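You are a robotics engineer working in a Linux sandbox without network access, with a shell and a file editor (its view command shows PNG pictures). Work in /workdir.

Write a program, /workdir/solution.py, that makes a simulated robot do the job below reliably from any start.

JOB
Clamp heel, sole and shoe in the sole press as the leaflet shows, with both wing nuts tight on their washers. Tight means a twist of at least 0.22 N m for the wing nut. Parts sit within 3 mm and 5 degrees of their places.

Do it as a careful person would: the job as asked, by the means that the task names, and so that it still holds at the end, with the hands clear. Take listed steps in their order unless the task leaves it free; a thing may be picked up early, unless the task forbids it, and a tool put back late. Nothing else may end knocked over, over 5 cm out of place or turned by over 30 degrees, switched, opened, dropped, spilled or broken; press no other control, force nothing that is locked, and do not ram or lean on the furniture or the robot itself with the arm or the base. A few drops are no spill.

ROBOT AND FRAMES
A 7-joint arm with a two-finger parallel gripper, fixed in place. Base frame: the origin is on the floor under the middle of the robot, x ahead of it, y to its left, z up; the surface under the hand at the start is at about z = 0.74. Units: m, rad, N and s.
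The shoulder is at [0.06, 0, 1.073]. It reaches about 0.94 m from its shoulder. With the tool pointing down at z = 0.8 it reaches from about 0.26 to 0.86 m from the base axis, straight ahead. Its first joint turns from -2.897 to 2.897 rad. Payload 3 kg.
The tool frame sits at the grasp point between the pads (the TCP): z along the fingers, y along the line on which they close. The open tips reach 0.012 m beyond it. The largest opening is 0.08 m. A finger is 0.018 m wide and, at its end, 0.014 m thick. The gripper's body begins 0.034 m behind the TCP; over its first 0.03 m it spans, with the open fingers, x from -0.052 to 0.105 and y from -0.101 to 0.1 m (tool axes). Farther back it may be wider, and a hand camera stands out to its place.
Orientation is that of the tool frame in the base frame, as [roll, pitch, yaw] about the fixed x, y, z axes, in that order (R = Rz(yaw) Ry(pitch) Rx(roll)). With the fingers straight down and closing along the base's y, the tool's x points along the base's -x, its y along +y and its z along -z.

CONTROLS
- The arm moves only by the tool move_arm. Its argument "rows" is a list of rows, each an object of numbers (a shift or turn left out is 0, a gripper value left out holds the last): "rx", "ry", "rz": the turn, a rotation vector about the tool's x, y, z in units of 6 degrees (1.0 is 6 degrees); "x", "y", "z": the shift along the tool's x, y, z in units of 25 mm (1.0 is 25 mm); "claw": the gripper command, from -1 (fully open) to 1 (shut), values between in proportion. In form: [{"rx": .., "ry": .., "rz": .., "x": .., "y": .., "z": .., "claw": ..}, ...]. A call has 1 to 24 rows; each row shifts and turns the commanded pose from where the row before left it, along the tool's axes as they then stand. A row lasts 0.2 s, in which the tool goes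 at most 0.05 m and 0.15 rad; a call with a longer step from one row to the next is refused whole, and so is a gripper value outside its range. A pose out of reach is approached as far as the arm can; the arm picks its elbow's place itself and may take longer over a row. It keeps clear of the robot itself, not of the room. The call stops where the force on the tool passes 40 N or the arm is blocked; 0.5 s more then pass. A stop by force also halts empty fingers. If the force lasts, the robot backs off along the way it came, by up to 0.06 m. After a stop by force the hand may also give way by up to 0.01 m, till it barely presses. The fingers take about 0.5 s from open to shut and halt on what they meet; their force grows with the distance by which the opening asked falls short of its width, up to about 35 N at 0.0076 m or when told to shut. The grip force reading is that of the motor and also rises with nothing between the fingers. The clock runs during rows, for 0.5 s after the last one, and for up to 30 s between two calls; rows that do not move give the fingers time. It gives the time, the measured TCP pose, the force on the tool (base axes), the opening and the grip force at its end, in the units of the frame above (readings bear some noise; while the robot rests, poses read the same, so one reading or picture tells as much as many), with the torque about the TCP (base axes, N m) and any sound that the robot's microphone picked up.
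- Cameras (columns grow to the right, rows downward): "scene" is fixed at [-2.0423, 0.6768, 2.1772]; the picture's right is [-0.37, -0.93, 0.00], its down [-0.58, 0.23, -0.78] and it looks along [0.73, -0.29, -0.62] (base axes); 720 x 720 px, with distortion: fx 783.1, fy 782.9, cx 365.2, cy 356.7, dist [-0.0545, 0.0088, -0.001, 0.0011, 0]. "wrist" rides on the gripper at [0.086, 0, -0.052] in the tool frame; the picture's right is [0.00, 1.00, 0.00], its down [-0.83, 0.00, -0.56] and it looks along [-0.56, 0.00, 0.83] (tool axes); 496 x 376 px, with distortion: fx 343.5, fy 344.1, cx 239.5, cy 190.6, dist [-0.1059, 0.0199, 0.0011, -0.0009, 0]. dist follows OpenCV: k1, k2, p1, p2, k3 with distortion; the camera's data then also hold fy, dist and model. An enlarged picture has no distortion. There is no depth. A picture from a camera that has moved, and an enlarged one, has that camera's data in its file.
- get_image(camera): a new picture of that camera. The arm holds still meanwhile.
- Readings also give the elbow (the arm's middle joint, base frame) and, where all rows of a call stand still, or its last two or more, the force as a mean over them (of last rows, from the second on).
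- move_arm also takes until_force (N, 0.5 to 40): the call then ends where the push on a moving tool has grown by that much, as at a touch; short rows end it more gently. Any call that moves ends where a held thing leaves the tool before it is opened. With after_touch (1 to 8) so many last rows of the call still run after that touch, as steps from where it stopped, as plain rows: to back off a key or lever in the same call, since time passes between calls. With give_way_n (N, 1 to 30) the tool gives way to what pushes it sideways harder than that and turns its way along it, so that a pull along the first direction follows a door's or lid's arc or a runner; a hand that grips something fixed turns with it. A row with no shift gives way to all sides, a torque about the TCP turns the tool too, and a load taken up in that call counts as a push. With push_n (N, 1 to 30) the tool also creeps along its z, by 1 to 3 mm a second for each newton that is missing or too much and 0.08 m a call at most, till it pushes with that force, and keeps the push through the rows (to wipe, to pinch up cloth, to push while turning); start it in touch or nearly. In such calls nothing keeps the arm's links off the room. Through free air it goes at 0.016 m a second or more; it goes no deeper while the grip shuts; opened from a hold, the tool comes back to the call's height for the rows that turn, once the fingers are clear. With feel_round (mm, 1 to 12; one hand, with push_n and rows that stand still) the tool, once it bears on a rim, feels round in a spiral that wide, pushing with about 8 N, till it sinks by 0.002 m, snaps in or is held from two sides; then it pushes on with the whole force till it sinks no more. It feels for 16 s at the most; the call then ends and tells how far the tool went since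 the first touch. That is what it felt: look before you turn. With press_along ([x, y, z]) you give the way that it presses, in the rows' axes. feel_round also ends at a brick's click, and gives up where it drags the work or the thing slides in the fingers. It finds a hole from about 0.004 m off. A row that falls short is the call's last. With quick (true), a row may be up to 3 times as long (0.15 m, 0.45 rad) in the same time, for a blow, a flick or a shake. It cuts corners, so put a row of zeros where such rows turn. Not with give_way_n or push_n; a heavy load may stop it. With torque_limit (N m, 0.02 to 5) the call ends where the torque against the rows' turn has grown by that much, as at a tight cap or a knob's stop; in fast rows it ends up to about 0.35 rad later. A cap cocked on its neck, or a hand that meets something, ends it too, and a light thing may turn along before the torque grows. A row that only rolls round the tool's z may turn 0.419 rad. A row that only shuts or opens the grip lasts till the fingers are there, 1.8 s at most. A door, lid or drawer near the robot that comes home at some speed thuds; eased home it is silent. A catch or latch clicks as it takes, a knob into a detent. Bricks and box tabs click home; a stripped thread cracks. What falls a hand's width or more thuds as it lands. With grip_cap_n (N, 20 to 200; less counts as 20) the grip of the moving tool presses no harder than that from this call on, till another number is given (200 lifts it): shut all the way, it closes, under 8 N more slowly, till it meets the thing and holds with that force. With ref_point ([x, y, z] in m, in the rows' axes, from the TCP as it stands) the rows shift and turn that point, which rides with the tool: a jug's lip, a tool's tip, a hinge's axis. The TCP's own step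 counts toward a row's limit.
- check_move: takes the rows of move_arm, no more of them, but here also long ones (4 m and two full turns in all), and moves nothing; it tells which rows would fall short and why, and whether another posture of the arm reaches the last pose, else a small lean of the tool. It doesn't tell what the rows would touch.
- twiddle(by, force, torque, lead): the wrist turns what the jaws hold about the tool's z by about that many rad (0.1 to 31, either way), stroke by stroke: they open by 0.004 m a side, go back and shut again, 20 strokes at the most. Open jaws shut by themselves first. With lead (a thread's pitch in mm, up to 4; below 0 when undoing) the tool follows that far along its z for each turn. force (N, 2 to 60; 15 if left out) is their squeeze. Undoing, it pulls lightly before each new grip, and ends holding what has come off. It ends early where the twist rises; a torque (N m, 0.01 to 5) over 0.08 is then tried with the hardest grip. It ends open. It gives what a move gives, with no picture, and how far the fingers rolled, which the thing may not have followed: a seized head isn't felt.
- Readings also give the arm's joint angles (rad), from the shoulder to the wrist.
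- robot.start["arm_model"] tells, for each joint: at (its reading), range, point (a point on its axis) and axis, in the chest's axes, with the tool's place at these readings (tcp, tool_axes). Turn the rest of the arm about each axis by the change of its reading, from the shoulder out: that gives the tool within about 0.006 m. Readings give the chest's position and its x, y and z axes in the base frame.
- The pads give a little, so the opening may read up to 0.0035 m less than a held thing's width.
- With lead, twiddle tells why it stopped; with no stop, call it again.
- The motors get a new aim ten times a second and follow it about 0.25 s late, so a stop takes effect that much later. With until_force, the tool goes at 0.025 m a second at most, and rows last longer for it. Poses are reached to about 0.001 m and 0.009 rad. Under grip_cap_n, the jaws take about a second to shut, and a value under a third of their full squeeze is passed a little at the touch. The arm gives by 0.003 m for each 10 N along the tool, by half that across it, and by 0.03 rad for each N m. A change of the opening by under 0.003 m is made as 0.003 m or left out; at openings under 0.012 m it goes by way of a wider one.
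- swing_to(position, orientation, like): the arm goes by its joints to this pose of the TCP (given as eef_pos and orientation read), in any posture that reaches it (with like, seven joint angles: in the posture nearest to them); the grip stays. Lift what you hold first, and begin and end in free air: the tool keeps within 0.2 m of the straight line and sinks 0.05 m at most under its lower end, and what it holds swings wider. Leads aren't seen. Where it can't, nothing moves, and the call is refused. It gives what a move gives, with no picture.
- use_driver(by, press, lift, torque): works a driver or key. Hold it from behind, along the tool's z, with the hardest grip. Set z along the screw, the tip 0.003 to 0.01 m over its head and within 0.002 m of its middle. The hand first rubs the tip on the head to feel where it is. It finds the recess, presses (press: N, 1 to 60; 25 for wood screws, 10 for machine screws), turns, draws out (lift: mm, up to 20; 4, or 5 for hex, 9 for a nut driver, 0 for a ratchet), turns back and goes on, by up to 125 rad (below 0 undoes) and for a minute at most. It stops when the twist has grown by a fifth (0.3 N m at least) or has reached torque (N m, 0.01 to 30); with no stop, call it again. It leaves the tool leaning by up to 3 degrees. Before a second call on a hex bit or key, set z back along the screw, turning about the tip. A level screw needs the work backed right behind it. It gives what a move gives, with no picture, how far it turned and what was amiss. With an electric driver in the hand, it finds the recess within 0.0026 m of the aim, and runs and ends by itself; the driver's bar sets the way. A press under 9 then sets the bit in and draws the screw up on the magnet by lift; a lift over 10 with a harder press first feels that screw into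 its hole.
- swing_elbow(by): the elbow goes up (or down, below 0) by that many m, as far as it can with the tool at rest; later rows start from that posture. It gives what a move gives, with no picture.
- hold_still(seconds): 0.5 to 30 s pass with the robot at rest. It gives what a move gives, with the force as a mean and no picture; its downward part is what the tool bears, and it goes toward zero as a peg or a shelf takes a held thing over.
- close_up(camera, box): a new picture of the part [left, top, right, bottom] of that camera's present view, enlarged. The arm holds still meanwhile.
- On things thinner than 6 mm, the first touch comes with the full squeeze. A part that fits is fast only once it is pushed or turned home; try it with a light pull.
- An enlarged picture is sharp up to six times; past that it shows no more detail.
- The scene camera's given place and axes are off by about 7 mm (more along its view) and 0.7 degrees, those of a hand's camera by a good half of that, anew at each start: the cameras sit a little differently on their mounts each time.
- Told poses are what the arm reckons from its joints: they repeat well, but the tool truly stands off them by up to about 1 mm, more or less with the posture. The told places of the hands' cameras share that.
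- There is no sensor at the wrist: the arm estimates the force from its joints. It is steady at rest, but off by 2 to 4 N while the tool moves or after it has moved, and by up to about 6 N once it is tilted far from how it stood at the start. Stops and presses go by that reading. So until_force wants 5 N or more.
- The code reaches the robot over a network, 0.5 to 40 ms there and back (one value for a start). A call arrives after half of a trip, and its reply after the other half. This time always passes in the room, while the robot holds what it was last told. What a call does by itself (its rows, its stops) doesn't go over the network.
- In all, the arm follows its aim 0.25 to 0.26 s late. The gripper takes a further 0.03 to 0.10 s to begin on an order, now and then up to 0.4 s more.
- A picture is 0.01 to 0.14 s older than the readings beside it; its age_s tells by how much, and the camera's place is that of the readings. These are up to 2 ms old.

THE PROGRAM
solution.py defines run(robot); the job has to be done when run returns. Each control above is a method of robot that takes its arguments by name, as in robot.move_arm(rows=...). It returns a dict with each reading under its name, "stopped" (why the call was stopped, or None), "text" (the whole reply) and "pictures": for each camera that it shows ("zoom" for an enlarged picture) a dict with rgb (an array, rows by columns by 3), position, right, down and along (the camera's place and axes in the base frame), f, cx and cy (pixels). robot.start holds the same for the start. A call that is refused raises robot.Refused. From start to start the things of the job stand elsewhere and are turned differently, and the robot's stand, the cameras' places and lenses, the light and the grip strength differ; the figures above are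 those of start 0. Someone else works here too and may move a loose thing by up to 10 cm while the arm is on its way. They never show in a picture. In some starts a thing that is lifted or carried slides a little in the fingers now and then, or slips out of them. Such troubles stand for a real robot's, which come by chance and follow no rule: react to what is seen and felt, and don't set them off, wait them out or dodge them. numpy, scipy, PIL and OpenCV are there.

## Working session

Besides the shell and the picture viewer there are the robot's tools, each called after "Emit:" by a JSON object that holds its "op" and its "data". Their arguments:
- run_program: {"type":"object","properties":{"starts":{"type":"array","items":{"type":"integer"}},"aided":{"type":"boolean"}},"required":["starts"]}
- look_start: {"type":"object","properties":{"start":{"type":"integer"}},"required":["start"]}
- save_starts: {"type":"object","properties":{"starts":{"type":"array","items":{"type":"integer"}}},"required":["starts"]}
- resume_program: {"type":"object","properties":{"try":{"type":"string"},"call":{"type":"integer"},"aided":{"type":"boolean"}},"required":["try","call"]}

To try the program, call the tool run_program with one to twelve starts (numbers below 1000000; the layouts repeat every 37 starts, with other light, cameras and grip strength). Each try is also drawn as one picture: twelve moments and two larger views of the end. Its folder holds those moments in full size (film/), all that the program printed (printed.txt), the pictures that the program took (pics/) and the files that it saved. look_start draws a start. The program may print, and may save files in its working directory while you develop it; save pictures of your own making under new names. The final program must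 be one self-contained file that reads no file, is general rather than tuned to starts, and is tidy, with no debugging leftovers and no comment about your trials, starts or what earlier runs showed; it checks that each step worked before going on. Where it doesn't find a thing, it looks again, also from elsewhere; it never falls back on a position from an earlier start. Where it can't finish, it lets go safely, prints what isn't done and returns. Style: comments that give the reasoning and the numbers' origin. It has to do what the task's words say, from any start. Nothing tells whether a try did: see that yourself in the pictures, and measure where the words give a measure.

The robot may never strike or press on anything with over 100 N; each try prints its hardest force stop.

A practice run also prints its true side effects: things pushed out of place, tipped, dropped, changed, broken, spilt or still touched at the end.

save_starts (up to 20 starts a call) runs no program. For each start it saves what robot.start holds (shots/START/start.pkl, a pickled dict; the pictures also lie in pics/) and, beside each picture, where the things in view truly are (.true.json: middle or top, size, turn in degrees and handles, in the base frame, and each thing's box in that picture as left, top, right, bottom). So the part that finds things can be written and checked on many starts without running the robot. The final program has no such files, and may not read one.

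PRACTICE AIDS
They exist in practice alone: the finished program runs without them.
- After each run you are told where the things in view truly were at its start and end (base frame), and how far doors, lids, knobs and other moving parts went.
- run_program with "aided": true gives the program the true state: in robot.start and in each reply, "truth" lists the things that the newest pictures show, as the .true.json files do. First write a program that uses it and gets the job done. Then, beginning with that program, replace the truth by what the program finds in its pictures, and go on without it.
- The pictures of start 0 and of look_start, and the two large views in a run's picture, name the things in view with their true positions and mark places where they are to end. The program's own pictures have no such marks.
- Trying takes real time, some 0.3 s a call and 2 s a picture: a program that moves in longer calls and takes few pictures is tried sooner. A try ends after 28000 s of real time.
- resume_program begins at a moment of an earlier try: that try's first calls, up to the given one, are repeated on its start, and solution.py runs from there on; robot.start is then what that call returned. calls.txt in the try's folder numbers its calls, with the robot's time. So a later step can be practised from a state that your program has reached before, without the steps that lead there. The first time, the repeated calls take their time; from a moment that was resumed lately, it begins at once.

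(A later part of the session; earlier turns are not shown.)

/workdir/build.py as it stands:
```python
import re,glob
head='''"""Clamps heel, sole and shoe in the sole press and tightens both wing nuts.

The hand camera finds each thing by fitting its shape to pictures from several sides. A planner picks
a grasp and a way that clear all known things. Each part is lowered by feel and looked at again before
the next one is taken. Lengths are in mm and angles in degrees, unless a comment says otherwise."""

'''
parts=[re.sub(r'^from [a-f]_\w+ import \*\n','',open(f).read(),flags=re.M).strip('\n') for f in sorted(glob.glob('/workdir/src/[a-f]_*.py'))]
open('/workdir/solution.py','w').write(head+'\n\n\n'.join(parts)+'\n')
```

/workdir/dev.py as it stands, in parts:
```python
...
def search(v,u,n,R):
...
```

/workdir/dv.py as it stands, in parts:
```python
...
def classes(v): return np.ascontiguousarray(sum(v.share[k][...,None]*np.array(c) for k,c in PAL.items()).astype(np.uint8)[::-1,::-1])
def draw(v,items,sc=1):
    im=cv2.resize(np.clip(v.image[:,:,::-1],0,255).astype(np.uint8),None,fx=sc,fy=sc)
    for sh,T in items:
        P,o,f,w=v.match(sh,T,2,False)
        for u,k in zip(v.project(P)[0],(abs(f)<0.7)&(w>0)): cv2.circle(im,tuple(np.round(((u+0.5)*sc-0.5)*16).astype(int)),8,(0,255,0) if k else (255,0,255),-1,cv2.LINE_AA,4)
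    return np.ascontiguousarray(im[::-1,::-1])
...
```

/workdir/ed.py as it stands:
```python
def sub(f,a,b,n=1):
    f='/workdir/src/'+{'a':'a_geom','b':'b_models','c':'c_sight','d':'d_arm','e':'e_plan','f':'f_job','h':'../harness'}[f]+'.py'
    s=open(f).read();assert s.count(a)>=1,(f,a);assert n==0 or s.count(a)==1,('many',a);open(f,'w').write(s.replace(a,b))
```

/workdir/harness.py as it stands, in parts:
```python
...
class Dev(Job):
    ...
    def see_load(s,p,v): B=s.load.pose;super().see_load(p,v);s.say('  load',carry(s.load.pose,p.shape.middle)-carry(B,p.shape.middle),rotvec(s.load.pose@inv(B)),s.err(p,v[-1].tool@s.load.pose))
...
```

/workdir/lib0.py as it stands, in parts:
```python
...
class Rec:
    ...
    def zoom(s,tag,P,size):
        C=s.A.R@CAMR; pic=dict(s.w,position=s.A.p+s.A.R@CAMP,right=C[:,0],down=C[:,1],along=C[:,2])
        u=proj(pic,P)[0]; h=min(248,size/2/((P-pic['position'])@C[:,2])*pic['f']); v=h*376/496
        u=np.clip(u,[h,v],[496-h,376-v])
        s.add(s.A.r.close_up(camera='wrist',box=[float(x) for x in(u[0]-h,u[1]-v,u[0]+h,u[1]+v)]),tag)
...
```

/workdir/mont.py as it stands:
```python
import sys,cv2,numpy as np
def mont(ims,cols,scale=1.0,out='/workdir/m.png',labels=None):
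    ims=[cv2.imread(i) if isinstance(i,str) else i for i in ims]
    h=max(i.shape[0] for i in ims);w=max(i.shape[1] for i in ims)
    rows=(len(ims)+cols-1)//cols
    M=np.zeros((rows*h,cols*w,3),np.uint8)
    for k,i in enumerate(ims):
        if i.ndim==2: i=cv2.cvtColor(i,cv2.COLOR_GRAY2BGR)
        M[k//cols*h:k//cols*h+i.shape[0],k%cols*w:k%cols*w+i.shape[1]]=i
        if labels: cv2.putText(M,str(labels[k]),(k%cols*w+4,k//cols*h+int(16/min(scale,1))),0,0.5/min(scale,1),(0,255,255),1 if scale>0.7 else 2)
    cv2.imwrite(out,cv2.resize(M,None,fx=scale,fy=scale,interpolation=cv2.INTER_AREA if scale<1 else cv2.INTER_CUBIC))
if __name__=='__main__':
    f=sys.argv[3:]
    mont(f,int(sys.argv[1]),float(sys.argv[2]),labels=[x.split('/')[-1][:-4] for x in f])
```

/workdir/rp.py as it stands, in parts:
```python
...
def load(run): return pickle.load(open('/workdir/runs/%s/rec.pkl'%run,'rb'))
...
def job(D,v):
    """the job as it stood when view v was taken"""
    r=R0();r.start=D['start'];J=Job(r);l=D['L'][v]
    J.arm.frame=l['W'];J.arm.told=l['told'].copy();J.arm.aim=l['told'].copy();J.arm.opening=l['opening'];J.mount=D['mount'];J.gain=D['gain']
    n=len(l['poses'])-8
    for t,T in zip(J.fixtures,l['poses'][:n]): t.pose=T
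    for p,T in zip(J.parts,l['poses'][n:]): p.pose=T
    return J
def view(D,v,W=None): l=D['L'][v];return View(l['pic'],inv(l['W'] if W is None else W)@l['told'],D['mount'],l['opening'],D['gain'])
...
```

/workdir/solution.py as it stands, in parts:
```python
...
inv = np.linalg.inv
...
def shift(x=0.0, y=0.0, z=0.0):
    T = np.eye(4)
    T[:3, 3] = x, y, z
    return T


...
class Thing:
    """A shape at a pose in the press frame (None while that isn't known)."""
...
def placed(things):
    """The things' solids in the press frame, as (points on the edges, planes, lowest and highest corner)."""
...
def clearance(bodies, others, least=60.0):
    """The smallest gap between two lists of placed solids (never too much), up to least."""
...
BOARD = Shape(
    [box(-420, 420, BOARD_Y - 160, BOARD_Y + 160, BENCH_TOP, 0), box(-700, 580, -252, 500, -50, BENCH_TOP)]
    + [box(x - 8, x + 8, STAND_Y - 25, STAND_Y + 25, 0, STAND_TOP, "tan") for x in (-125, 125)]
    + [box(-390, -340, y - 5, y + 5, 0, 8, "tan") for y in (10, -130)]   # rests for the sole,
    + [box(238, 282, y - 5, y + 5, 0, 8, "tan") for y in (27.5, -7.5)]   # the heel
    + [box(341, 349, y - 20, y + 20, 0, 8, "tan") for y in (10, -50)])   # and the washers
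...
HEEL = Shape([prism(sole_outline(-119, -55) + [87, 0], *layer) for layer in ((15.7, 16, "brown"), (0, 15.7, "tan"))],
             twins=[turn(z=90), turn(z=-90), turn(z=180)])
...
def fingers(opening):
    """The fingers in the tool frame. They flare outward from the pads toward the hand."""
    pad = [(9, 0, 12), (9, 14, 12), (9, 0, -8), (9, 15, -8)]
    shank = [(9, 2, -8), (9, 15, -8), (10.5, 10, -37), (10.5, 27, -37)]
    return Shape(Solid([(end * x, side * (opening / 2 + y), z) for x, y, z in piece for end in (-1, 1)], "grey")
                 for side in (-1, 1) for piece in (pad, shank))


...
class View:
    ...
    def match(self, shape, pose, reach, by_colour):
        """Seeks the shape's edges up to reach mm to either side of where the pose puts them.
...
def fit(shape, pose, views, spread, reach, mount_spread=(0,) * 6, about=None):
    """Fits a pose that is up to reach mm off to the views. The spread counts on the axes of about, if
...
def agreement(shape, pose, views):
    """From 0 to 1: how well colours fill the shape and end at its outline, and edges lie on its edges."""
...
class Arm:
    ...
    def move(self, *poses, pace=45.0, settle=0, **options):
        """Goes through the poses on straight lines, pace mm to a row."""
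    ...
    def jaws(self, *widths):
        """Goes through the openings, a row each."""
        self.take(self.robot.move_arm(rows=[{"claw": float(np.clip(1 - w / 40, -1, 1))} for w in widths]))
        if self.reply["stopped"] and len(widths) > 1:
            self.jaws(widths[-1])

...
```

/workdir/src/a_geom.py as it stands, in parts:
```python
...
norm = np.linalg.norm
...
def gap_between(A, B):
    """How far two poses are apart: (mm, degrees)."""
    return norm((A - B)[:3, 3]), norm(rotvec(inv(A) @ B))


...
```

```bash
cd /workdir && cat > h5.py <<'E'
import sys,glob,json,numpy as np
run=sys.argv[1];c=np.array(eval(sys.argv[2]));a=np.radians(float(sys.argv[3]));lo,hi=int(sys.argv[4]),int(sys.argv[5])
R=np.array([[np.cos(a),np.sin(a),0],[-np.sin(a),np.cos(a),0],[0,0,1]])
F=sorted(glob.glob('runs/%s/pics/*zoom.json'%run),key=lambda f:int(f.split('/')[-1].split('_')[0]))
k=0;t0=0;row=[];first=1
for l in open('runs/%s/calls.txt'%run):
    n,t,_,w=l.split()[:4];n=int(n);t=float(t)
    if w=='close_up':
        j=json.load(open(F[k]));p=R@(np.array(j['position'])-[*c,0.749])*1000
        if lo<=n<=hi and len(row)>3: print(first,' '.join(row),'| #%d'%n,F[k].split('/')[-1][:3],p.round().astype(int))
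        k+=1;row=[];first=n+1
    else: row.append('%.1f'%(t-t0)+('S' if w=='swing_to' else ''))
    t0=t
E
python h5.py 039_start124 "(0.461,0.518)" -45 0 560; echo; python h5.py 040_start124 "(0.461,0.518)" -45 0 540 | head -0; grep -h "pick\|put\|STOP\|Trying" runs/040_start124/log.txt | grep -v picked | cut -c1-100
```

```text
39 3.3 0.9 1.0 0.9 2.0 1.9 1.1 3.9 | #47 058 [  91 -132  143]
48 1.4 0.9 0.9 1.0 5.1 0.8 4.7 1.7 5.0 | #57 071 [-32  66 354]
62 3.7 0.7 1.9S 1.1 | #66 082 [-132 -326  377]
76 3.6 0.9 1.0 1.0 2.0 2.4 1.2 5.5 5.4 | #85 105 [  4   1 132]
86 1.6 5.6 3.2 5.3 0.8 1.7 1.6 4.0 | #94 116 [ 401 -175  445]
110 3.5 0.9 0.9 1.0 1.9 2.4 1.1 5.5 5.0 | #119 145 [  3   1 129]
120 1.7 5.6 2.9 5.5 0.7 1.8 1.5 4.0 | #128 155 [ 400 -174  445]
144 3.6 0.9 1.0 0.9 2.0 2.7 1.1 5.5 3.1 | #153 183 [  3   2 129]
154 2.0 0.9 0.9 1.0 4.4 1.7 1.5 2.4 | #162 193 [ 53 -25 261]
176 3.1 1.0 0.9 1.0 1.5 2.3 1.1 5.5 1.9 | #185 218 [ 69   5 126]
186 2.0 0.9 1.0 0.9 3.4 1.9 1.6 3.0 | #194 228 [173 -54 333]
208 3.2 0.9 1.0 0.9 2.2 2.4 1.2 5.5 1.2 | #217 252 [ 50   2 155]
218 2.1 0.9 1.0 0.9 2.7 2.0 1.5 3.8 | #226 262 [ 13 159 380]
229 3.7 0.7 2.0S 1.1 | #233 269 [-139 -199  321]
245 3.2 0.9 1.0 0.9 2.0 1.7 1.2 4.0 | #253 291 [ 91   1 224]
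254 1.7 1.0 0.9 0.9 4.3 1.7 1.6 4.0 | #262 300 [-17 179 448]
284 3.1 1.0 0.9 1.0 1.7 1.9 1.2 5.5 5.5 1.4 | #294 335 [-155  -27  232]
297 2.1 0.9 1.0 0.9 3.4 1.5 1.6 2.1 | #305 346 [-218 -117  359]
314 3.6 1.0 2.0S 1.3 | #318 360 [215 -85 234]
322 3.1 0.9 1.0 0.9 2.0 2.2 1.2 4.4 | #330 372 [133 -19 232]
333 2.3 3.6 1.7 1.6 2.1 | #338 381 [ 38 -75 360]
347 3.6 0.8 1.9S 1.2 | #351 394 [-139 -200  321]
361 3.5 1.0 0.9 1.0 2.1 1.9 1.2 1.1 4.9 | #370 415 [ 370 -223   49]
371 1.3 1.0 0.9 1.0 3.0 0.7 1.1 0.8 1.5 2.4 1.1 2.9S 1.3 | #384 429 [ 413 -246  238]
392 3.2 1.0 0.9 1.0 1.9 1.8 1.2 1.2 5.6 2.5 | #402 448 [ 76 -43 104]
403 1.4 0.9 1.0 0.9 2.9 0.7 3.9 1.6 3.6 0.7 2.0S 1.1 | #415 461 [131 -42 374]
424 3.2 0.9 0.9 1.0 1.7 2.5 1.1 2.8 | #432 479 [-151   26  238]
435 1.7 0.9 1.0 0.9 2.2 5.4 1.7 2.4 1.5 2.4 | #445 493 [-222 -119  382]
459 3.0 1.0 0.9 1.0 1.9 2.6 1.1 3.4 | #467 515 [ 334 -166   96]
468 1.5 0.9 1.0 0.9 2.9 0.8 1.6 1.5 2.6 | #477 526 [ 332 -260  242]
486 3.1 1.0 0.9 1.0 1.7 0.8 2.3 1.1 5.0 | #495 544 [159  26 240]
498 2.0 0.9 1.0 0.9 2.1 5.4 2.1 2.4 1.5 2.4 | #508 558 [ 34 -77 383]
516 1.2 2.1 1.0 0.9 0.9 1.0 3.1 1.0 2.1 1.0 3.7 1.4 2.1 1.0 3.1 1.0 2.1 1.1 3.0 1.1 2.3 1.5 3.1 1.0 2.3 1.1 2.9 1.0 2.1 1.2 3.5 1.0 2.1 1.0 3.3 1.2 1.1 2.4 | #554 605 [-306 -130  307]

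#35 79s v16 pick bar w18 c4 tw60 ln0 
#46 105s v17 put (0.0 -168.7 66.3 y0.0 t40.0) ln50
#70 160s v25 pick heel w58 c5 tw-11 ln0 
#80 180s v26 put (-87.0 0.0 14.6 y0.0 t0.0) ln0
Trying again: the heel turned in the fingers.
#108 259s v34 pick heel w58 c5 tw-11 ln0 
#118 278s v35 put (-87.0 0.0 14.6 y0.0 t0.0) ln0
#141 324s v42 pick sole w53 c8 tw142 ln0 
#151 343s v43 put (0.0 0.0 30.5 y0.0 t0.0) ln0
#173 385s v50 pick shoe w46 c5 tw149 ln0 tips
#184 407s v51 put (0.0 0.0 36.3 y0.0 t0.0) ln0
#208 459s v59 pick bar w32 c4 tw82 ln0 
#218 481s v60 put (0.0 0.0 114.8 y0.0 t0.0) ln0
#250 549s v71 pick wash w26 c5 tw17 ln0 
#260 569s v72 put (-150.0 0.0 132.8 y-20.6 t0.0) ln0
#285 617s v80 pick wash w26 c5 tw28 ln0 
#295 637s v81 put (150.0 0.0 132.8 y-146.2 t0.0) ln0
#324 700s v92 pick wing w42 c14 tw20 ln22 
#335 747s v93 put (330.0 -150.0 12.7 y-151.1 t118.4) ln22
#354 777s v97 pick wing w42 c16 tw55 ln38 
#365 802s v98 put (1.7 -1.0 134.3 y-120.0 t10.5) ln69
#385 840s v102 pick wing w17 c6 tw-36 ln0 
#395 861s v103 put (-150.0 0.0 142.8 y-90.5 t0.0) ln0
#421 916s v111 pick wing w3 c8 tw45 ln0 
#431 942s v112 put (230.0 -170.0 0.0 y0.0 t0.0) ln0
#450 971s v116 pick wing w17 c6 tw108 ln0 
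#461 993s v117 put (150.0 0.0 142.8 y63.8 t0.0) ln0
   #649 STOP stopped in row 15: the torque grew by the amount asked; the commanded pose is now the m
   #693 STOP stopped in row 9: the torque grew by the amount asked; the commanded pose is now the me
   #708 STOP stopped in row 4: the torque grew by the amount asked; the commanded pose is now the me
   #731 STOP stopped in row 3: the torque grew by the amount asked; the commanded pose is now the meException ignored on flushing sys.stdout:
BrokenPipeError: [Errno 32] Broken pipe
```

```bash
cd /workdir && python h5.py 039_start131 "(0.567,0.341)" -45 0 600 | cut -c1-120 | grep -v "^[0-9]* [0-9.]* [0-9.]* [0-9.]*S [0-9.]* |"; echo; sed -n '/^#70 /,/^#9[0-9] /p' runs/040_start124/log.txt | cut -c1-170| head -12; sed -n '/^#335 /,/^#35[0-9] /p' runs/040_start124/log.txt | cut -c1-170| head -7
```

```text
41 3.2 1.0 0.9 0.9 1.7 2.3 1.1 4.3 | #49 061 [ -81 -134  143]
50 1.4 1.0 0.9 0.9 4.9 0.8 4.7 1.5 3.4 | #59 074 [-181 -256  363]
79 3.1 1.0 0.9 1.1 1.7 2.5 1.1 5.5 2.5 | #88 109 [  3   0 130]
89 1.9 0.9 0.9 1.0 4.2 2.2 1.5 2.4 | #97 119 [ 37 -65 249]
111 3.1 1.0 0.9 0.9 2.0 2.2 1.1 2.2 1.6 1.5 3.2 | #122 147 [-299  -99  452]
140 3.2 0.9 1.0 0.9 1.9 1.8 1.1 1.3 5.5 1.5 | #150 179 [86  8 97]
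151 2.1 1.0 0.9 0.9 3.5 2.1 1.6 3.1 | #159 188 [ 144 -104  321]
173 3.1 1.0 0.9 0.9 2.6 2.2 1.3 2.6 1.5 1.5 5.4 0.8 | #185 217 [-300  -99  451]
202 3.6 0.9 0.9 1.0 2.3 0.8 1.9 1.1 5.1 | #211 245 [ 50   1 153]
212 1.8 2.8 1.8 1.5 3.7 | #217 252 [ 17 204 335]
233 3.1 1.0 0.9 0.9 2.0 2.2 1.1 2.0 1.6 1.5 4.0 | #244 281 [ 400 -176  431]
262 3.1 0.9 1.0 0.9 1.7 2.3 1.1 3.2 | #270 309 [128  -1 206]
271 1.9 0.9 1.0 0.9 3.9 2.6 1.5 3.8 | #279 318 [ 37 171 434]
307 3.1 0.9 0.9 1.0 1.7 2.4 1.1 5.6 5.3 | #316 357 [-162  -26  232]
319 1.9 0.9 1.0 0.9 3.6 1.7 1.5 2.2 | #327 369 [-245  -91  346]
341 3.2 0.9 1.0 0.9 1.7 2.3 1.1 4.4 | #349 392 [139 -23 232]
352 2.1 0.9 0.9 1.0 3.7 1.8 1.5 2.8 | #360 403 [ 23 -39 346]
383 3.0 1.1 0.9 0.9 1.8 2.5 1.2 5.5 2.1 | #392 437 [ 236 -166  109]
393 1.4 0.9 0.9 1.0 2.4 0.8 1.5 1.5 2.2 | #402 447 [ 195 -158  229]
410 3.7 0.9 1.0 0.9 1.7 2.4 1.2 5.6 5.4 3.3 | #420 466 [-145   24  236]
423 1.8 0.9 0.9 1.0 2.3 7.3 2.2 2.8 1.6 2.1 | #433 480 [-246  -93  370]
444 18.9 0.7 3.3 3.1 2.7 1.5 3.3 | #451 499 [428 -36 156]
459 3.7 1.0 0.9 0.9 1.8 0.8 1.9 1.1 1.1 5.5 1.1 | #470 519 [ 301 -176   49]
471 1.5 1.0 0.9 0.9 3.0 0.7 1.8 1.5 2.3 | #480 529 [ 305 -221  227]
488 3.1 0.9 0.9 1.0 2.1 0.7 1.8 1.1 5.5 1.9 | #498 548 [ 72 -39 108]
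499 1.6 0.9 1.0 0.9 2.7 0.7 3.9 1.6 3.3 0.8 2.6S 1.1 | #511 561 [108 -79 362]
520 3.1 1.0 0.9 0.9 1.9 2.3 1.1 2.4 | #528 579 [167  18 236]
531 1.9 0.9 0.9 1.0 2.4 7.4 2.1 2.3 1.6 2.3 | #541 592 [ 21 -41 370]
549 1.3 2.0 0.9 0.9 1.0 1.1 3.9 1.7 2.1 0.9 3.0 0.9 2.1 1.0 3.8 1.7 2.1 1.0 3.7 1.6 2.2 1.1 4.1 1.0 2.1 0.9 3.7 1.7 2.1 

#70 160s v25 inspect heel True 0.86 (248.8 75.0 0.3 y-114.2 t0.0) truth-[ 1.1 -0.5 -0.3] y-114 t0
#70 160s v25 pick heel w58 c5 tw-11 ln0 
#80 180s v26   picked [-0.4 -0.5 -0.1] [247.1  69.3  26.4] h65.9 F[ 0.1  0.  -0.2] M-0.01 o56.9 q3 0.4
#80 180s v26 put (-87.0 0.0 14.6 y0.0 t0.0) ln0
#84 192s v27   load [ 3.4  0.4 -8.9] [ -0.6 -45.2  -0. ] truth-[-3.9  0.7 -9.6] y-0 t0
#84 192s v27   refit (-0.1 0.0 -0.1 y-0.0 t0.0)
#84 192s v27   down (-89.6 -0.5 76.1 y-0.2 t45.2) [-82.3   0.6  79.5] h-180.0 F[-0.3 -1.1 -0.5] M0.03 o56.9 q3 0.8
#88 207s v27   short 24.1 [247.4  70.8  15.1] h65.9 F[ 0.1 -1.1  0.9] M0.18 o56.9 q3 0.4
Trying again: the heel turned in the fingers.
#91 211s v27 LOCATE heel
#335 747s v93   picked [-0.2 -0.2  0. ] [378.1 118.3  44.3] h88.8 F[ 0.5 -0.4 -0.9] M0.17 o40.3 q3 0.4
#335 747s v93 put (330.0 -150.0 12.7 y-151.1 t118.4) ln22
#337 752s v94   load [-0.2  0.2  0.1] [ 0. -0.  0.] truth-[ 0.1 -0.3 -0.1] y30 t119
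#342 759s v94   short 4.0 [ 324.8 -138.2   15. ] h118.9 F[ 0.3 -0.7 -0.6] M0.24 o40.3 q3 0.7
#343 759s v94   down (331.0 -149.8 12.7 y-151.1 t118.4) [ 324.8 -138.2   15. ] h118.9 F[ 0.3 -0.6 -0.8] M0.24 o40.3 q3 0.7
#345 763s v94 LOCATE wing nut at the heel
#354 777s v97 inspect wing nut at the heel True 0.88 (330.9 -149.3 12.7 y-150.8 t118.5) truth-[-0.2 -0.7  0. ] y29 t118
```

```bash
cd /workdir && export OMP_NUM_THREADS=1 OPENBLAS_NUM_THREADS=1 && cat > probe.py <<'E'
import sys; sys.path.insert(0,"/workdir")
import harness
def run(robot): print(robot.start.get("text","")[:420])
E
cp probe.py solution.py; cat > h6.py <<'E'
from rp import *
D=load('040_start124');ims=[]
for v in (26,35):
    J=job(D,v);V=view(D,v);held=D['L'][v]['load'];J.load=Thing(HEEL,held);J.see_load(J.parts[0],[V]);R=copy(V);R.camera=J.mount
    st=fit(HEEL,held,[R],(1,0.3,0.3,0.05,0.1,0.3),2,about=np.eye(4))
    print(agreement(HEEL,st,[R]),agreement(HEEL,J.load.pose,[R]),len(R.match(HEEL,st,2,False)[2]),len(R.match(HEEL,J.load.pose,2,False)[2]))
    ims+=[draw(R,[(HEEL,st)]),draw(R,[(HEEL,J.load.pose)]),classes(V)]
mont(ims,3,1)
E
python h6.py
```

```text
0.49659306091632643 0.5667178843065666 212 147
0.6298795002104952 0.6298795002104952 212 212
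```

View /workdir/m.png

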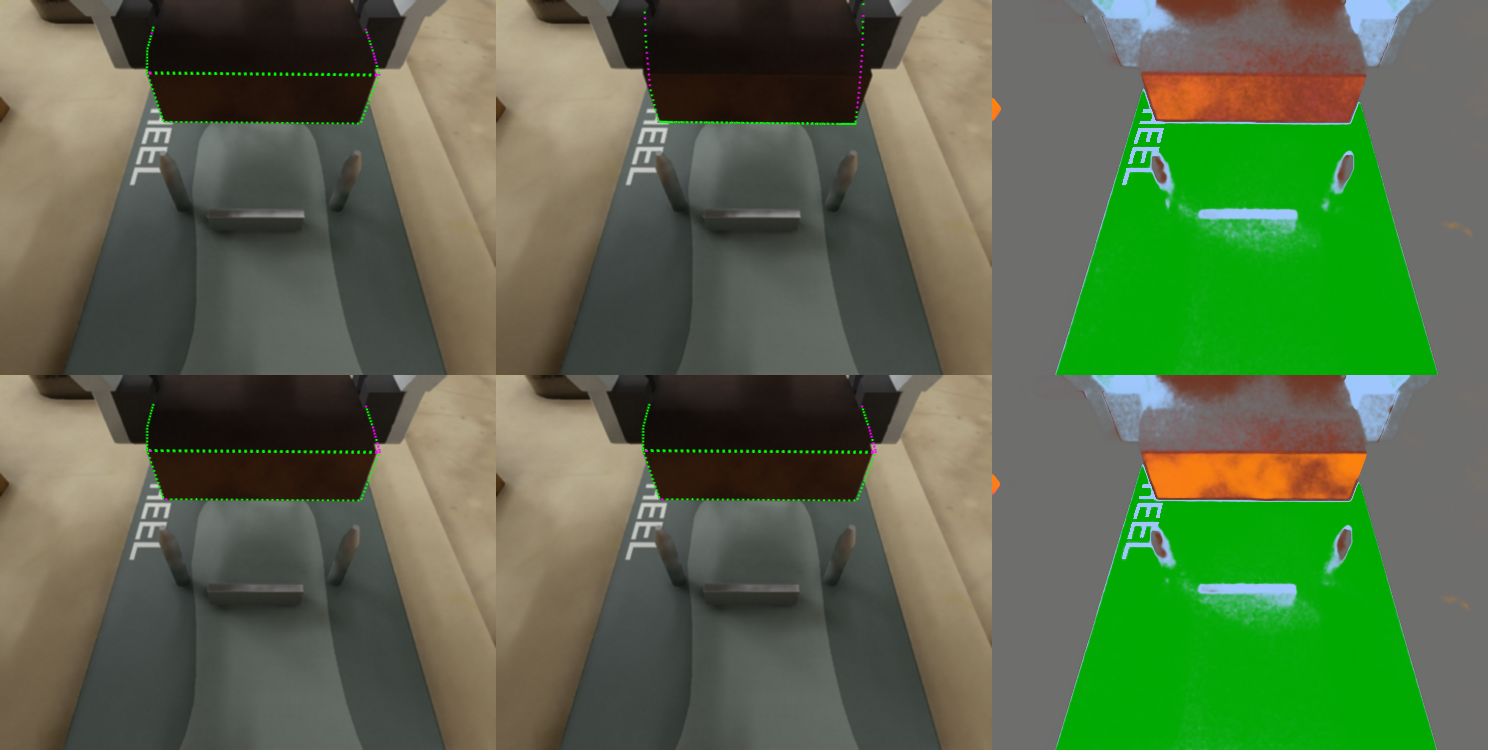

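Emit:
{"op": "resume_program", "data": {"try": "039_start124", "call": 377, "aided": true}}

```text
start 124: the program ran to its end; ended at 900 s after 0 calls; force stops 1, the hardest at 40 N; side effects: none; picture: runs/041_start124/film.png
truly, at the start (base frame, m): heel block middle [0.691, 0.395, 0.757], turned -159.0 degrees; leather sole middle [0.16, 0.734, 0.76], turned 45.0 degrees; small patent shoe middle [0.242, 0.652, 0.784], turned 45.0 degrees; press bar middle [0.343, 0.444, 0.765], turned -62.0 degrees; press washer middle [0.712, 0.281, 0.758], turned -45.0 degrees; press washer middle [0.67, 0.238, 0.758], turned -45.0 degrees; wing nut middle [0.511, 0.252, 0.76], turned 73.0 degrees; wing nut middle [0.818, 0.342, 0.747], turned -46.0 degrees
truly, at the end (base frame, m): heel block middle [0.4, 0.58, 0.771], turned -45.0 degrees; leather sole middle [0.461, 0.519, 0.782], turned -45.0 degrees; small patent shoe middle [0.461, 0.518, 0.82], turned -45.0 degrees; press bar middle [0.462, 0.517, 0.848], turned -45.0 degrees; press washer middle [0.356, 0.623, 0.883], turned -60.0 degrees; wing nut middle [0.511, 0.252, 0.76], turned 73.0 degrees; wing nut middle [0.592, 0.189, 0.756], turned -16.0 degrees; press board middle [0.419, 0.475, 0.772], turned -45.0 degrees; sole press middle [0.461, 0.518, 0.821], turned -45.0 degrees
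time: 900.0
eef_pos: [0.5931, 0.1927, 0.7642]
orientation: [-3.14, 0.372, -1.845]
contact_force: [-0.4, 0.1, -0.3]
mean force: [-0.43, -0.61, 0.01]
moment: [0.01, 0.08, 0.22]
opening: 0.05
grasp_force: 0.1
joint angles: [-0.552, 0.846, 0.719, 2.182, -0.764, 0.225, -0.602]
elbow: [0.3251, -0.099, 1.236]
joints allow a turn about the tool's z of: [4.014, -3.316]
chest position: [-0.0001, 0.0001, 1.073]
chest axes: [[1.
```

Emit:
{"op": "resume_program", "data": {"try": "039_start131", "call": 213, "aided": true}}

```text
start 131: the program ran to its end; ended at 508 s after 0 calls; force stops 0; side effects: pr shoe is still touched; picture: runs/042_start131/film.png
truly, at the start (base frame, m): heel block middle [0.785, 0.199, 0.762], turned 11.0 degrees; leather sole middle [0.266, 0.557, 0.76], turned 45.0 degrees; small patent shoe middle [0.347, 0.476, 0.784], turned 45.0 degrees; press bar middle [0.456, 0.217, 0.765], turned -10.0 degrees; press washer middle [0.818, 0.104, 0.758], turned -45.0 degrees; press washer middle [0.776, 0.062, 0.758], turned -45.0 degrees; wing nut middle [0.826, -0.01, 0.753], turned -82.0 degrees; wing nut middle [0.897, 0.186, 0.747], turned 141.0 degrees; press board middle [0.525, 0.299, 0.772], turned -45.0 degrees; sole press middle [0.567, 0.341, 0.821], turned -45.0 degrees
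truly, at the end (base frame, m): leather sole middle [0.567, 0.341, 0.782], turned -45.0 degrees; small patent shoe middle [0.568, 0.341, 0.82], turned -45.0 degrees; press bar middle [0.451, 0.226, 0.789], turned -45.0 degrees; press washer middle [0.818, 0.104, 0.758], turned -45.0 degrees; press washer middle [0.776, 0.062, 0.758], turned -45.0 degrees; wing nut middle [0.826, -0.01, 0.753], turned -82.0 degrees; wing nut middle [0.897, 0.186, 0.747], turned 141.0 degrees; sole press middle [0.567, 0.341, 0.821], turned -45.0 degrees; press board middle [0.525, 0.299, 0.772], turned -45.0 degrees; sole press leaflet middle [0.736, 0.511, 0.873], turned -45.0 degrees
time: 507.6
eef_pos: [0.5438, 0.3677, 0.8214]
orientation: [3.14, -0.005, -0.785]
contact_force: [-0.4, -0.3, -2.4]
moment: [-0.03, 0.01, 0.18]
opening: 0.0448
grasp_force: 25.8
joint angles: [0.496, 0.557, 0.155, 1.991, -0.152, 0.606, -1.604]
elbow: [0.2622, 0.123, 1.2981]
joints allow a turn about the tool's z of: [4.363, -2.443]
chest position: [-0.0, 0.0001, 1.0732]
chest axes: [[1.0, 0.0, 0.0], [0.0, 1.0, 0.0],
```

```bash
cd /workdir && python build.py
```

```text
(no output)
```

```bash
cd /workdir && sed -n 374,379p runs/039_start124/calls.txt; cat > probe.py <<'E'
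import sys; sys.path.insert(0,"/workdir")
import harness
def run(robot): print(robot.start.get("stopped"),robot.start.get("text","")[420:900])
E
cp probe.py solution.py; python h5.py 037_start114 "(0,0)" 0 300 560 | cut -c1-100 | grep " 0.[78] " | grep -v "^[0-9]* [0-9.]* [0-9.]* [0-9.]*S [0-9.]* |"; grep -H -B3 "STOP.*\(force\|passed\)" runs/0[23]*/log.txt | cut -c6-190 | tail -24
```

```text
374 895.2 s move_arm
375 898.2 s move_arm
376 898.9 s move_arm
377 900.0 s move_arm
378 900.8 s move_arm
379 902.3 s move_arm
302 3.0 0.9 0.9 1.0 1.2 0.8 2.3 1.1 5.5 1.5 | #312 352 [458 561 267]
313 1.5 0.9 0.9 0.9 2.9 0.8 3.9 1.5 5.0 | #322 362 [555 441 369]
369 3.0 0.9 0.9 1.0 1.9 2.1 1.1 1.6 1.2 2.1 4.1 0.8 1.5 1.5 4.2 | #384 427 [587 215 439]
034_start48/log.txt-#339 730s v93 survey [[-88, 0], [0, 1], [0, 1], [0, 1], [-149, 0], [322, 15], [296, -34], [436, -130]]
034_start48/log.txt-#346 749s v96 inspect washer at the toe True 0.85 (322.4 14.0 0.0 y-114.5 t0.0) truth-[-0.4 -0.1 -0.1] y-23 t0
034_start48/log.txt-#346 749s v96 pick wash w26 c11 tw-59 ln0 tips
034_start48/log.txt:   #356 STOP stopped in row 4: the force on the tool passed its limit at 40 N (the readings are from after the stop); the c

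034_start51/log.txt-#548 1163s v150 survey [[-86, 1], [0, 0], [0, 0], [0, 1], [-150, 0], [30, -169], [276, 71], [232, -190]]
034_start51/log.txt-#554 1180s v153 inspect washer at the toe True 0.84 (30.5 -169.3 0.3 y3.5 t0.0) truth-[-0.8 -0.1 -0.3] y-82 t0
034_start51/log.txt-#554 1180s v153 pick wash w26 c10 tw-69 ln0 tips
034_start51/log.txt:   #564 STOP stopped in row 4: the force on the tool passed its limit at 40 N (the readings are from after the stop); the c

034_start51/log.txt-#676 1449s v186 survey [[-86, 1], [0, 0], [0, 0], [0, 1], [-150, 0], [150, -1], [284, 1], [227, -187]]
034_start51/log.txt-#682 1467s v189 inspect wing nut at the heel True 0.78 (284.6 12.1 8.3 y-1.0 t89.8) truth-[ 0.1 -0.1 -0.1] y179 t90
034_start51/log.txt-#682 1467s v189 pick wing w18 c10 tw121 ln0 tips
034_start51/log.txt:   #692 STOP stopped in row 1: the force on the tool passed its limit at 40 N (the readings are from after the stop); the c

035_start48/log.txt-   #352 move_arm 2 [592.4 193.5 765.7] [0.2 0.5 1. ] o43.9 
035_start48/log.txt-   #353 move_arm 2 [593.4 194.2 764.7] [-0.3  0.2  0.9] o43.9 
035_start48/log.txt-   #354 move_arm 8 [593.8 194.2 761. ] [0.2 1.5 4.7] o43.9 
035_start48/log.txt:   #355 STOP stopped in row 2: the force on the tool passed its limit at 40 N (the readings are from after the stop); the c

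035_start48/log.txt-   #416 move_arm 12 [454.9 157.5 760.9] [ 0.  -1.6  1.7] o24.8 stopped in row 12: the force on the tool
035_start48/log.txt-#416 952s v19   short 3.8 [ 250.  -109.5   12.1] h179.8 F[ 0.  -1.6  1.7] M0.24 o24.8 q3 0.2
035_start48/log.txt-#416 952s v19   down (250.6 -109.5 -0.2 y-0.2 t0.1) [ 250.  -109.5   12.1] h179.8 F[ 0.  -1.6  1.7] M0.24 o24.8 q3 0.2
035_start48/log.txt:   #417 STOP stopped in row 3: the force on the tool passed its limit at 40 N (the readings are from after the stop); the c
```

Emit:
{"op": "resume_program", "data": {"try": "039_start124", "call": 377, "aided": true}}

```text
start 124: the program ran to its end; ended at 900 s after 0 calls; force stops 1, the hardest at 40 N; side effects: none; picture: runs/043_start124/film.png
truly, at the start (base frame, m): heel block middle [0.691, 0.395, 0.757], turned -159.0 degrees; leather sole middle [0.16, 0.734, 0.76], turned 45.0 degrees; small patent shoe middle [0.242, 0.652, 0.784], turned 45.0 degrees; press bar middle [0.343, 0.444, 0.765], turned -62.0 degrees; press washer middle [0.712, 0.281, 0.758], turned -45.0 degrees; press washer middle [0.67, 0.238, 0.758], turned -45.0 degrees; wing nut middle [0.511, 0.252, 0.76], turned 73.0 degrees; wing nut middle [0.818, 0.342, 0.747], turned -46.0 degrees
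truly, at the end (base frame, m): heel block middle [0.4, 0.58, 0.771], turned -45.0 degrees; leather sole middle [0.461, 0.519, 0.782], turned -45.0 degrees; small patent shoe middle [0.461, 0.518, 0.82], turned -45.0 degrees; press bar middle [0.462, 0.517, 0.848], turned -45.0 degrees; press washer middle [0.356, 0.623, 0.883], turned -60.0 degrees; wing nut middle [0.511, 0.252, 0.76], turned 73.0 degrees; wing nut middle [0.592, 0.189, 0.756], turned -16.0 degrees; press board middle [0.419, 0.475, 0.772], turned -45.0 degrees; sole press middle [0.461, 0.518, 0.821], turned -45.0 degrees
stopped in row 3: the force on the tool passed its limit at 40 N (the readings are from after the stop); the commanded pose is now the measured one 0, 0.0, 0.0], [0.0, 1.0, 0.0], [0.0, 0.0, 1.0]]
stops so far: 1, the hardest at 40 N
stopped in row 3: the force on the tool passed its limit at 40 N (the readings are from after the stop); the commanded pose is now the measured one
```

```bash
cd /workdir && python build.py; export OMP_NUM_THREADS=1 OPENBLAS_NUM_THREADS=1 && cat > h7.py <<'E'
from rp import *
import glob,re
def edges(shape,pose,v):
    found,weight=v.match(shape,pose,2,False)[2:]
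    return (np.sqrt(weight)*(abs(found)<0.6)).sum()/(len(found)+5)
n=0
for f in sorted(glob.glob('runs/0[34]*/log.txt')):
    run=f.split('/')[1];D=None
    for l in open(f):
        m=re.search(r'v(\d+) +load \[(.*?)\] \[(.*?)\] (.*)',l)
        if not m: continue
        n+=1;d,r=(np.array(m.group(k).split(),float) for k in (2,3))
        if norm(d)<2.5 and norm(r)<2: continue
        try: D=D or load(run)
        except Exception: continue
        v=int(m.group(1))-1;J=job(D,v);V=view(D,v);held=D['L'][v]['load'];p=[p for p in J.parts if D['L'][v]['tag']=='put '+p.name][0]
        J.load=Thing(p.shape,held);J.see_load(p,[V]);R=copy(V);R.camera=J.mount
        st=fit(p.shape,held,[R],(1,0.3,0.3,0.05,0.1,0.3),2,about=np.eye(4))
        if gap_between(st,J.load.pose)[0]>0.01: print(run,p.name[:4],d,r[1],'agr %.2f %.2f edge %.2f %.2f'%(agreement(p.shape,st,[R]),agreement(p.shape,J.load.pose,[R]),edges(p.shape,st,R),edges(p.shape,J.load.pose,R)),m.group(4))
print(n)
E
python h7.py
```

```text
033_start54 sole [-0.2 -0.2  4.7] 3.1 agr 0.52 0.67 edge 0.39 0.66 truth-[-0.8 -0.2 -0.5] y-151 t3
034_start44 wash [2.2 0.1 1.2] -0.1 agr 0.39 0.69 edge 0.29 0.93 truth-[-0.4  0.7 -0.2] y38 t1
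034_start51 wash [-3.3 -0.  -0.2] -0.1 agr 0.44 0.59 edge 0.43 0.69 truth-[-0.2  0.8  0.2] y-140 t0
038_start113 sole [3.5 0.3 1.4] -1.5 agr 0.37 0.78 edge 0.21 0.88 truth-[-0.4  0.6  0.1] y-2 t1
038_start114 wing [ 0.1 -0.7  0.3] 0.1 agr 0.60 0.69 edge 0.53 0.64 truth-[ 0.9  0.  -0.2] y86 t0
040_start124 heel [ 3.4  0.4 -8.9] -45.2 agr 0.50 0.57 edge 0.73 0.78 truth-[-3.9  0.7 -9.6] y-0 t0
226
```

```bash
cd /workdir && export OMP_NUM_THREADS=1 OPENBLAS_NUM_THREADS=1 && python - <<'E'
from ed import sub
sub('f','''        self.load.pose = pose if score > max(0.5, agreement(shape, steady, riding) + 0.05) else steady
''','''        # In the hand's shade the colours can mislead, so the larger the turn, the clearer its lead has to be.
        has_slid = score > 0.5 and score - agreement(shape, steady, riding) > 0.05 + gap_between(pose, steady)[1] / 300
        self.load.pose = pose if has_slid else steady
''')
sub('f','''        arm = self.arm
        arm.jaws(*np.minimum(np.arange(max(arm.opening - 4, 14)''','''        arm = self.arm
        if clearance(placed([Thing(fingers(round(arm.opening)), arm.pose)]), placed([self.board])) < 1.5:
            arm.move(shift(z=1) @ arm.target)   # so that the tips don't scrape the wood
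        arm.jaws(*np.minimum(np.arange(max(arm.opening - 4, 14)''')
E
python h7.py; python - <<'E'
from rp import *
D=load('040_start124');W=D['L'][94]['W']
T=np.eye(4);T[:3,:3]=Rotation.from_euler('xyz',[-3.14,0.372,-1.845]).as_matrix();T[:3,3]=593.1,192.7,764.2
print('room at the stop',clearance(placed([Thing(fingers(40),inv(W)@T)]),placed([Thing(BOARD,np.eye(4))])))
E
python build.py && awk 'length>120' solution.py; python -c "import solution" && grep -n -i "start[0-9]\|trial\|debug\|open(\|pickle\|truth" solution.py; cp solution.py old/solution_v9.py
```

```text
033_start54 sole [-0.2 -0.2  4.7] 3.1 agr 0.52 0.67 edge 0.39 0.66 truth-[-0.8 -0.2 -0.5] y-151 t3
034_start44 wash [2.2 0.1 1.2] -0.1 agr 0.39 0.69 edge 0.29 0.93 truth-[-0.4  0.7 -0.2] y38 t1
034_start51 wash [-3.3 -0.  -0.2] -0.1 agr 0.44 0.59 edge 0.43 0.69 truth-[-0.2  0.8  0.2] y-140 t0
038_start113 sole [3.5 0.3 1.4] -1.5 agr 0.37 0.78 edge 0.21 0.88 truth-[-0.4  0.6  0.1] y-2 t1
038_start114 wing [ 0.1 -0.7  0.3] 0.1 agr 0.60 0.69 edge 0.53 0.64 truth-[ 0.9  0.  -0.2] y86 t0
226
room at the stop 0.9987542915043655
```

```bash
cd /workdir && python - <<'E'
from ed import sub
sub('f','''placed([self.board])) < 1.5:
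            arm.move(shift(z=1) @ arm.target)   # so that the tips don't scrape the wood''','''placed([self.board])) < 2.5:
            arm.move(shift(z=1) @ arm.target)   # within the error of seeing, the tips might scrape the wood''')
E
python build.py && awk 'length>120' solution.py; python -c "import solution"; cp solution.py old/solution_v9.py; cp -r src old/src_v9; head -22 solution.py
```

```text
"""Clamps heel, sole and shoe in the sole press and tightens both wing nuts.

The hand camera finds each thing by fitting its shape to pictures from several sides. A planner picks
a grasp and a way that clear all known things. Each part is lowered by feel and looked at again before
the next one is taken. Lengths are in mm and angles in degrees, unless a comment says otherwise."""

from collections import namedtuple
from contextlib import suppress
from copy import copy
from functools import lru_cache
from itertools import product

import cv2
import numpy as np
from scipy.sparse import coo_matrix
from scipy.sparse.csgraph import dijkstra
from scipy.spatial import ConvexHull
from scipy.spatial.transform import Rotation

# ---------------------------------------------------------------- poses and solids

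inv = np.linalg.inv
```

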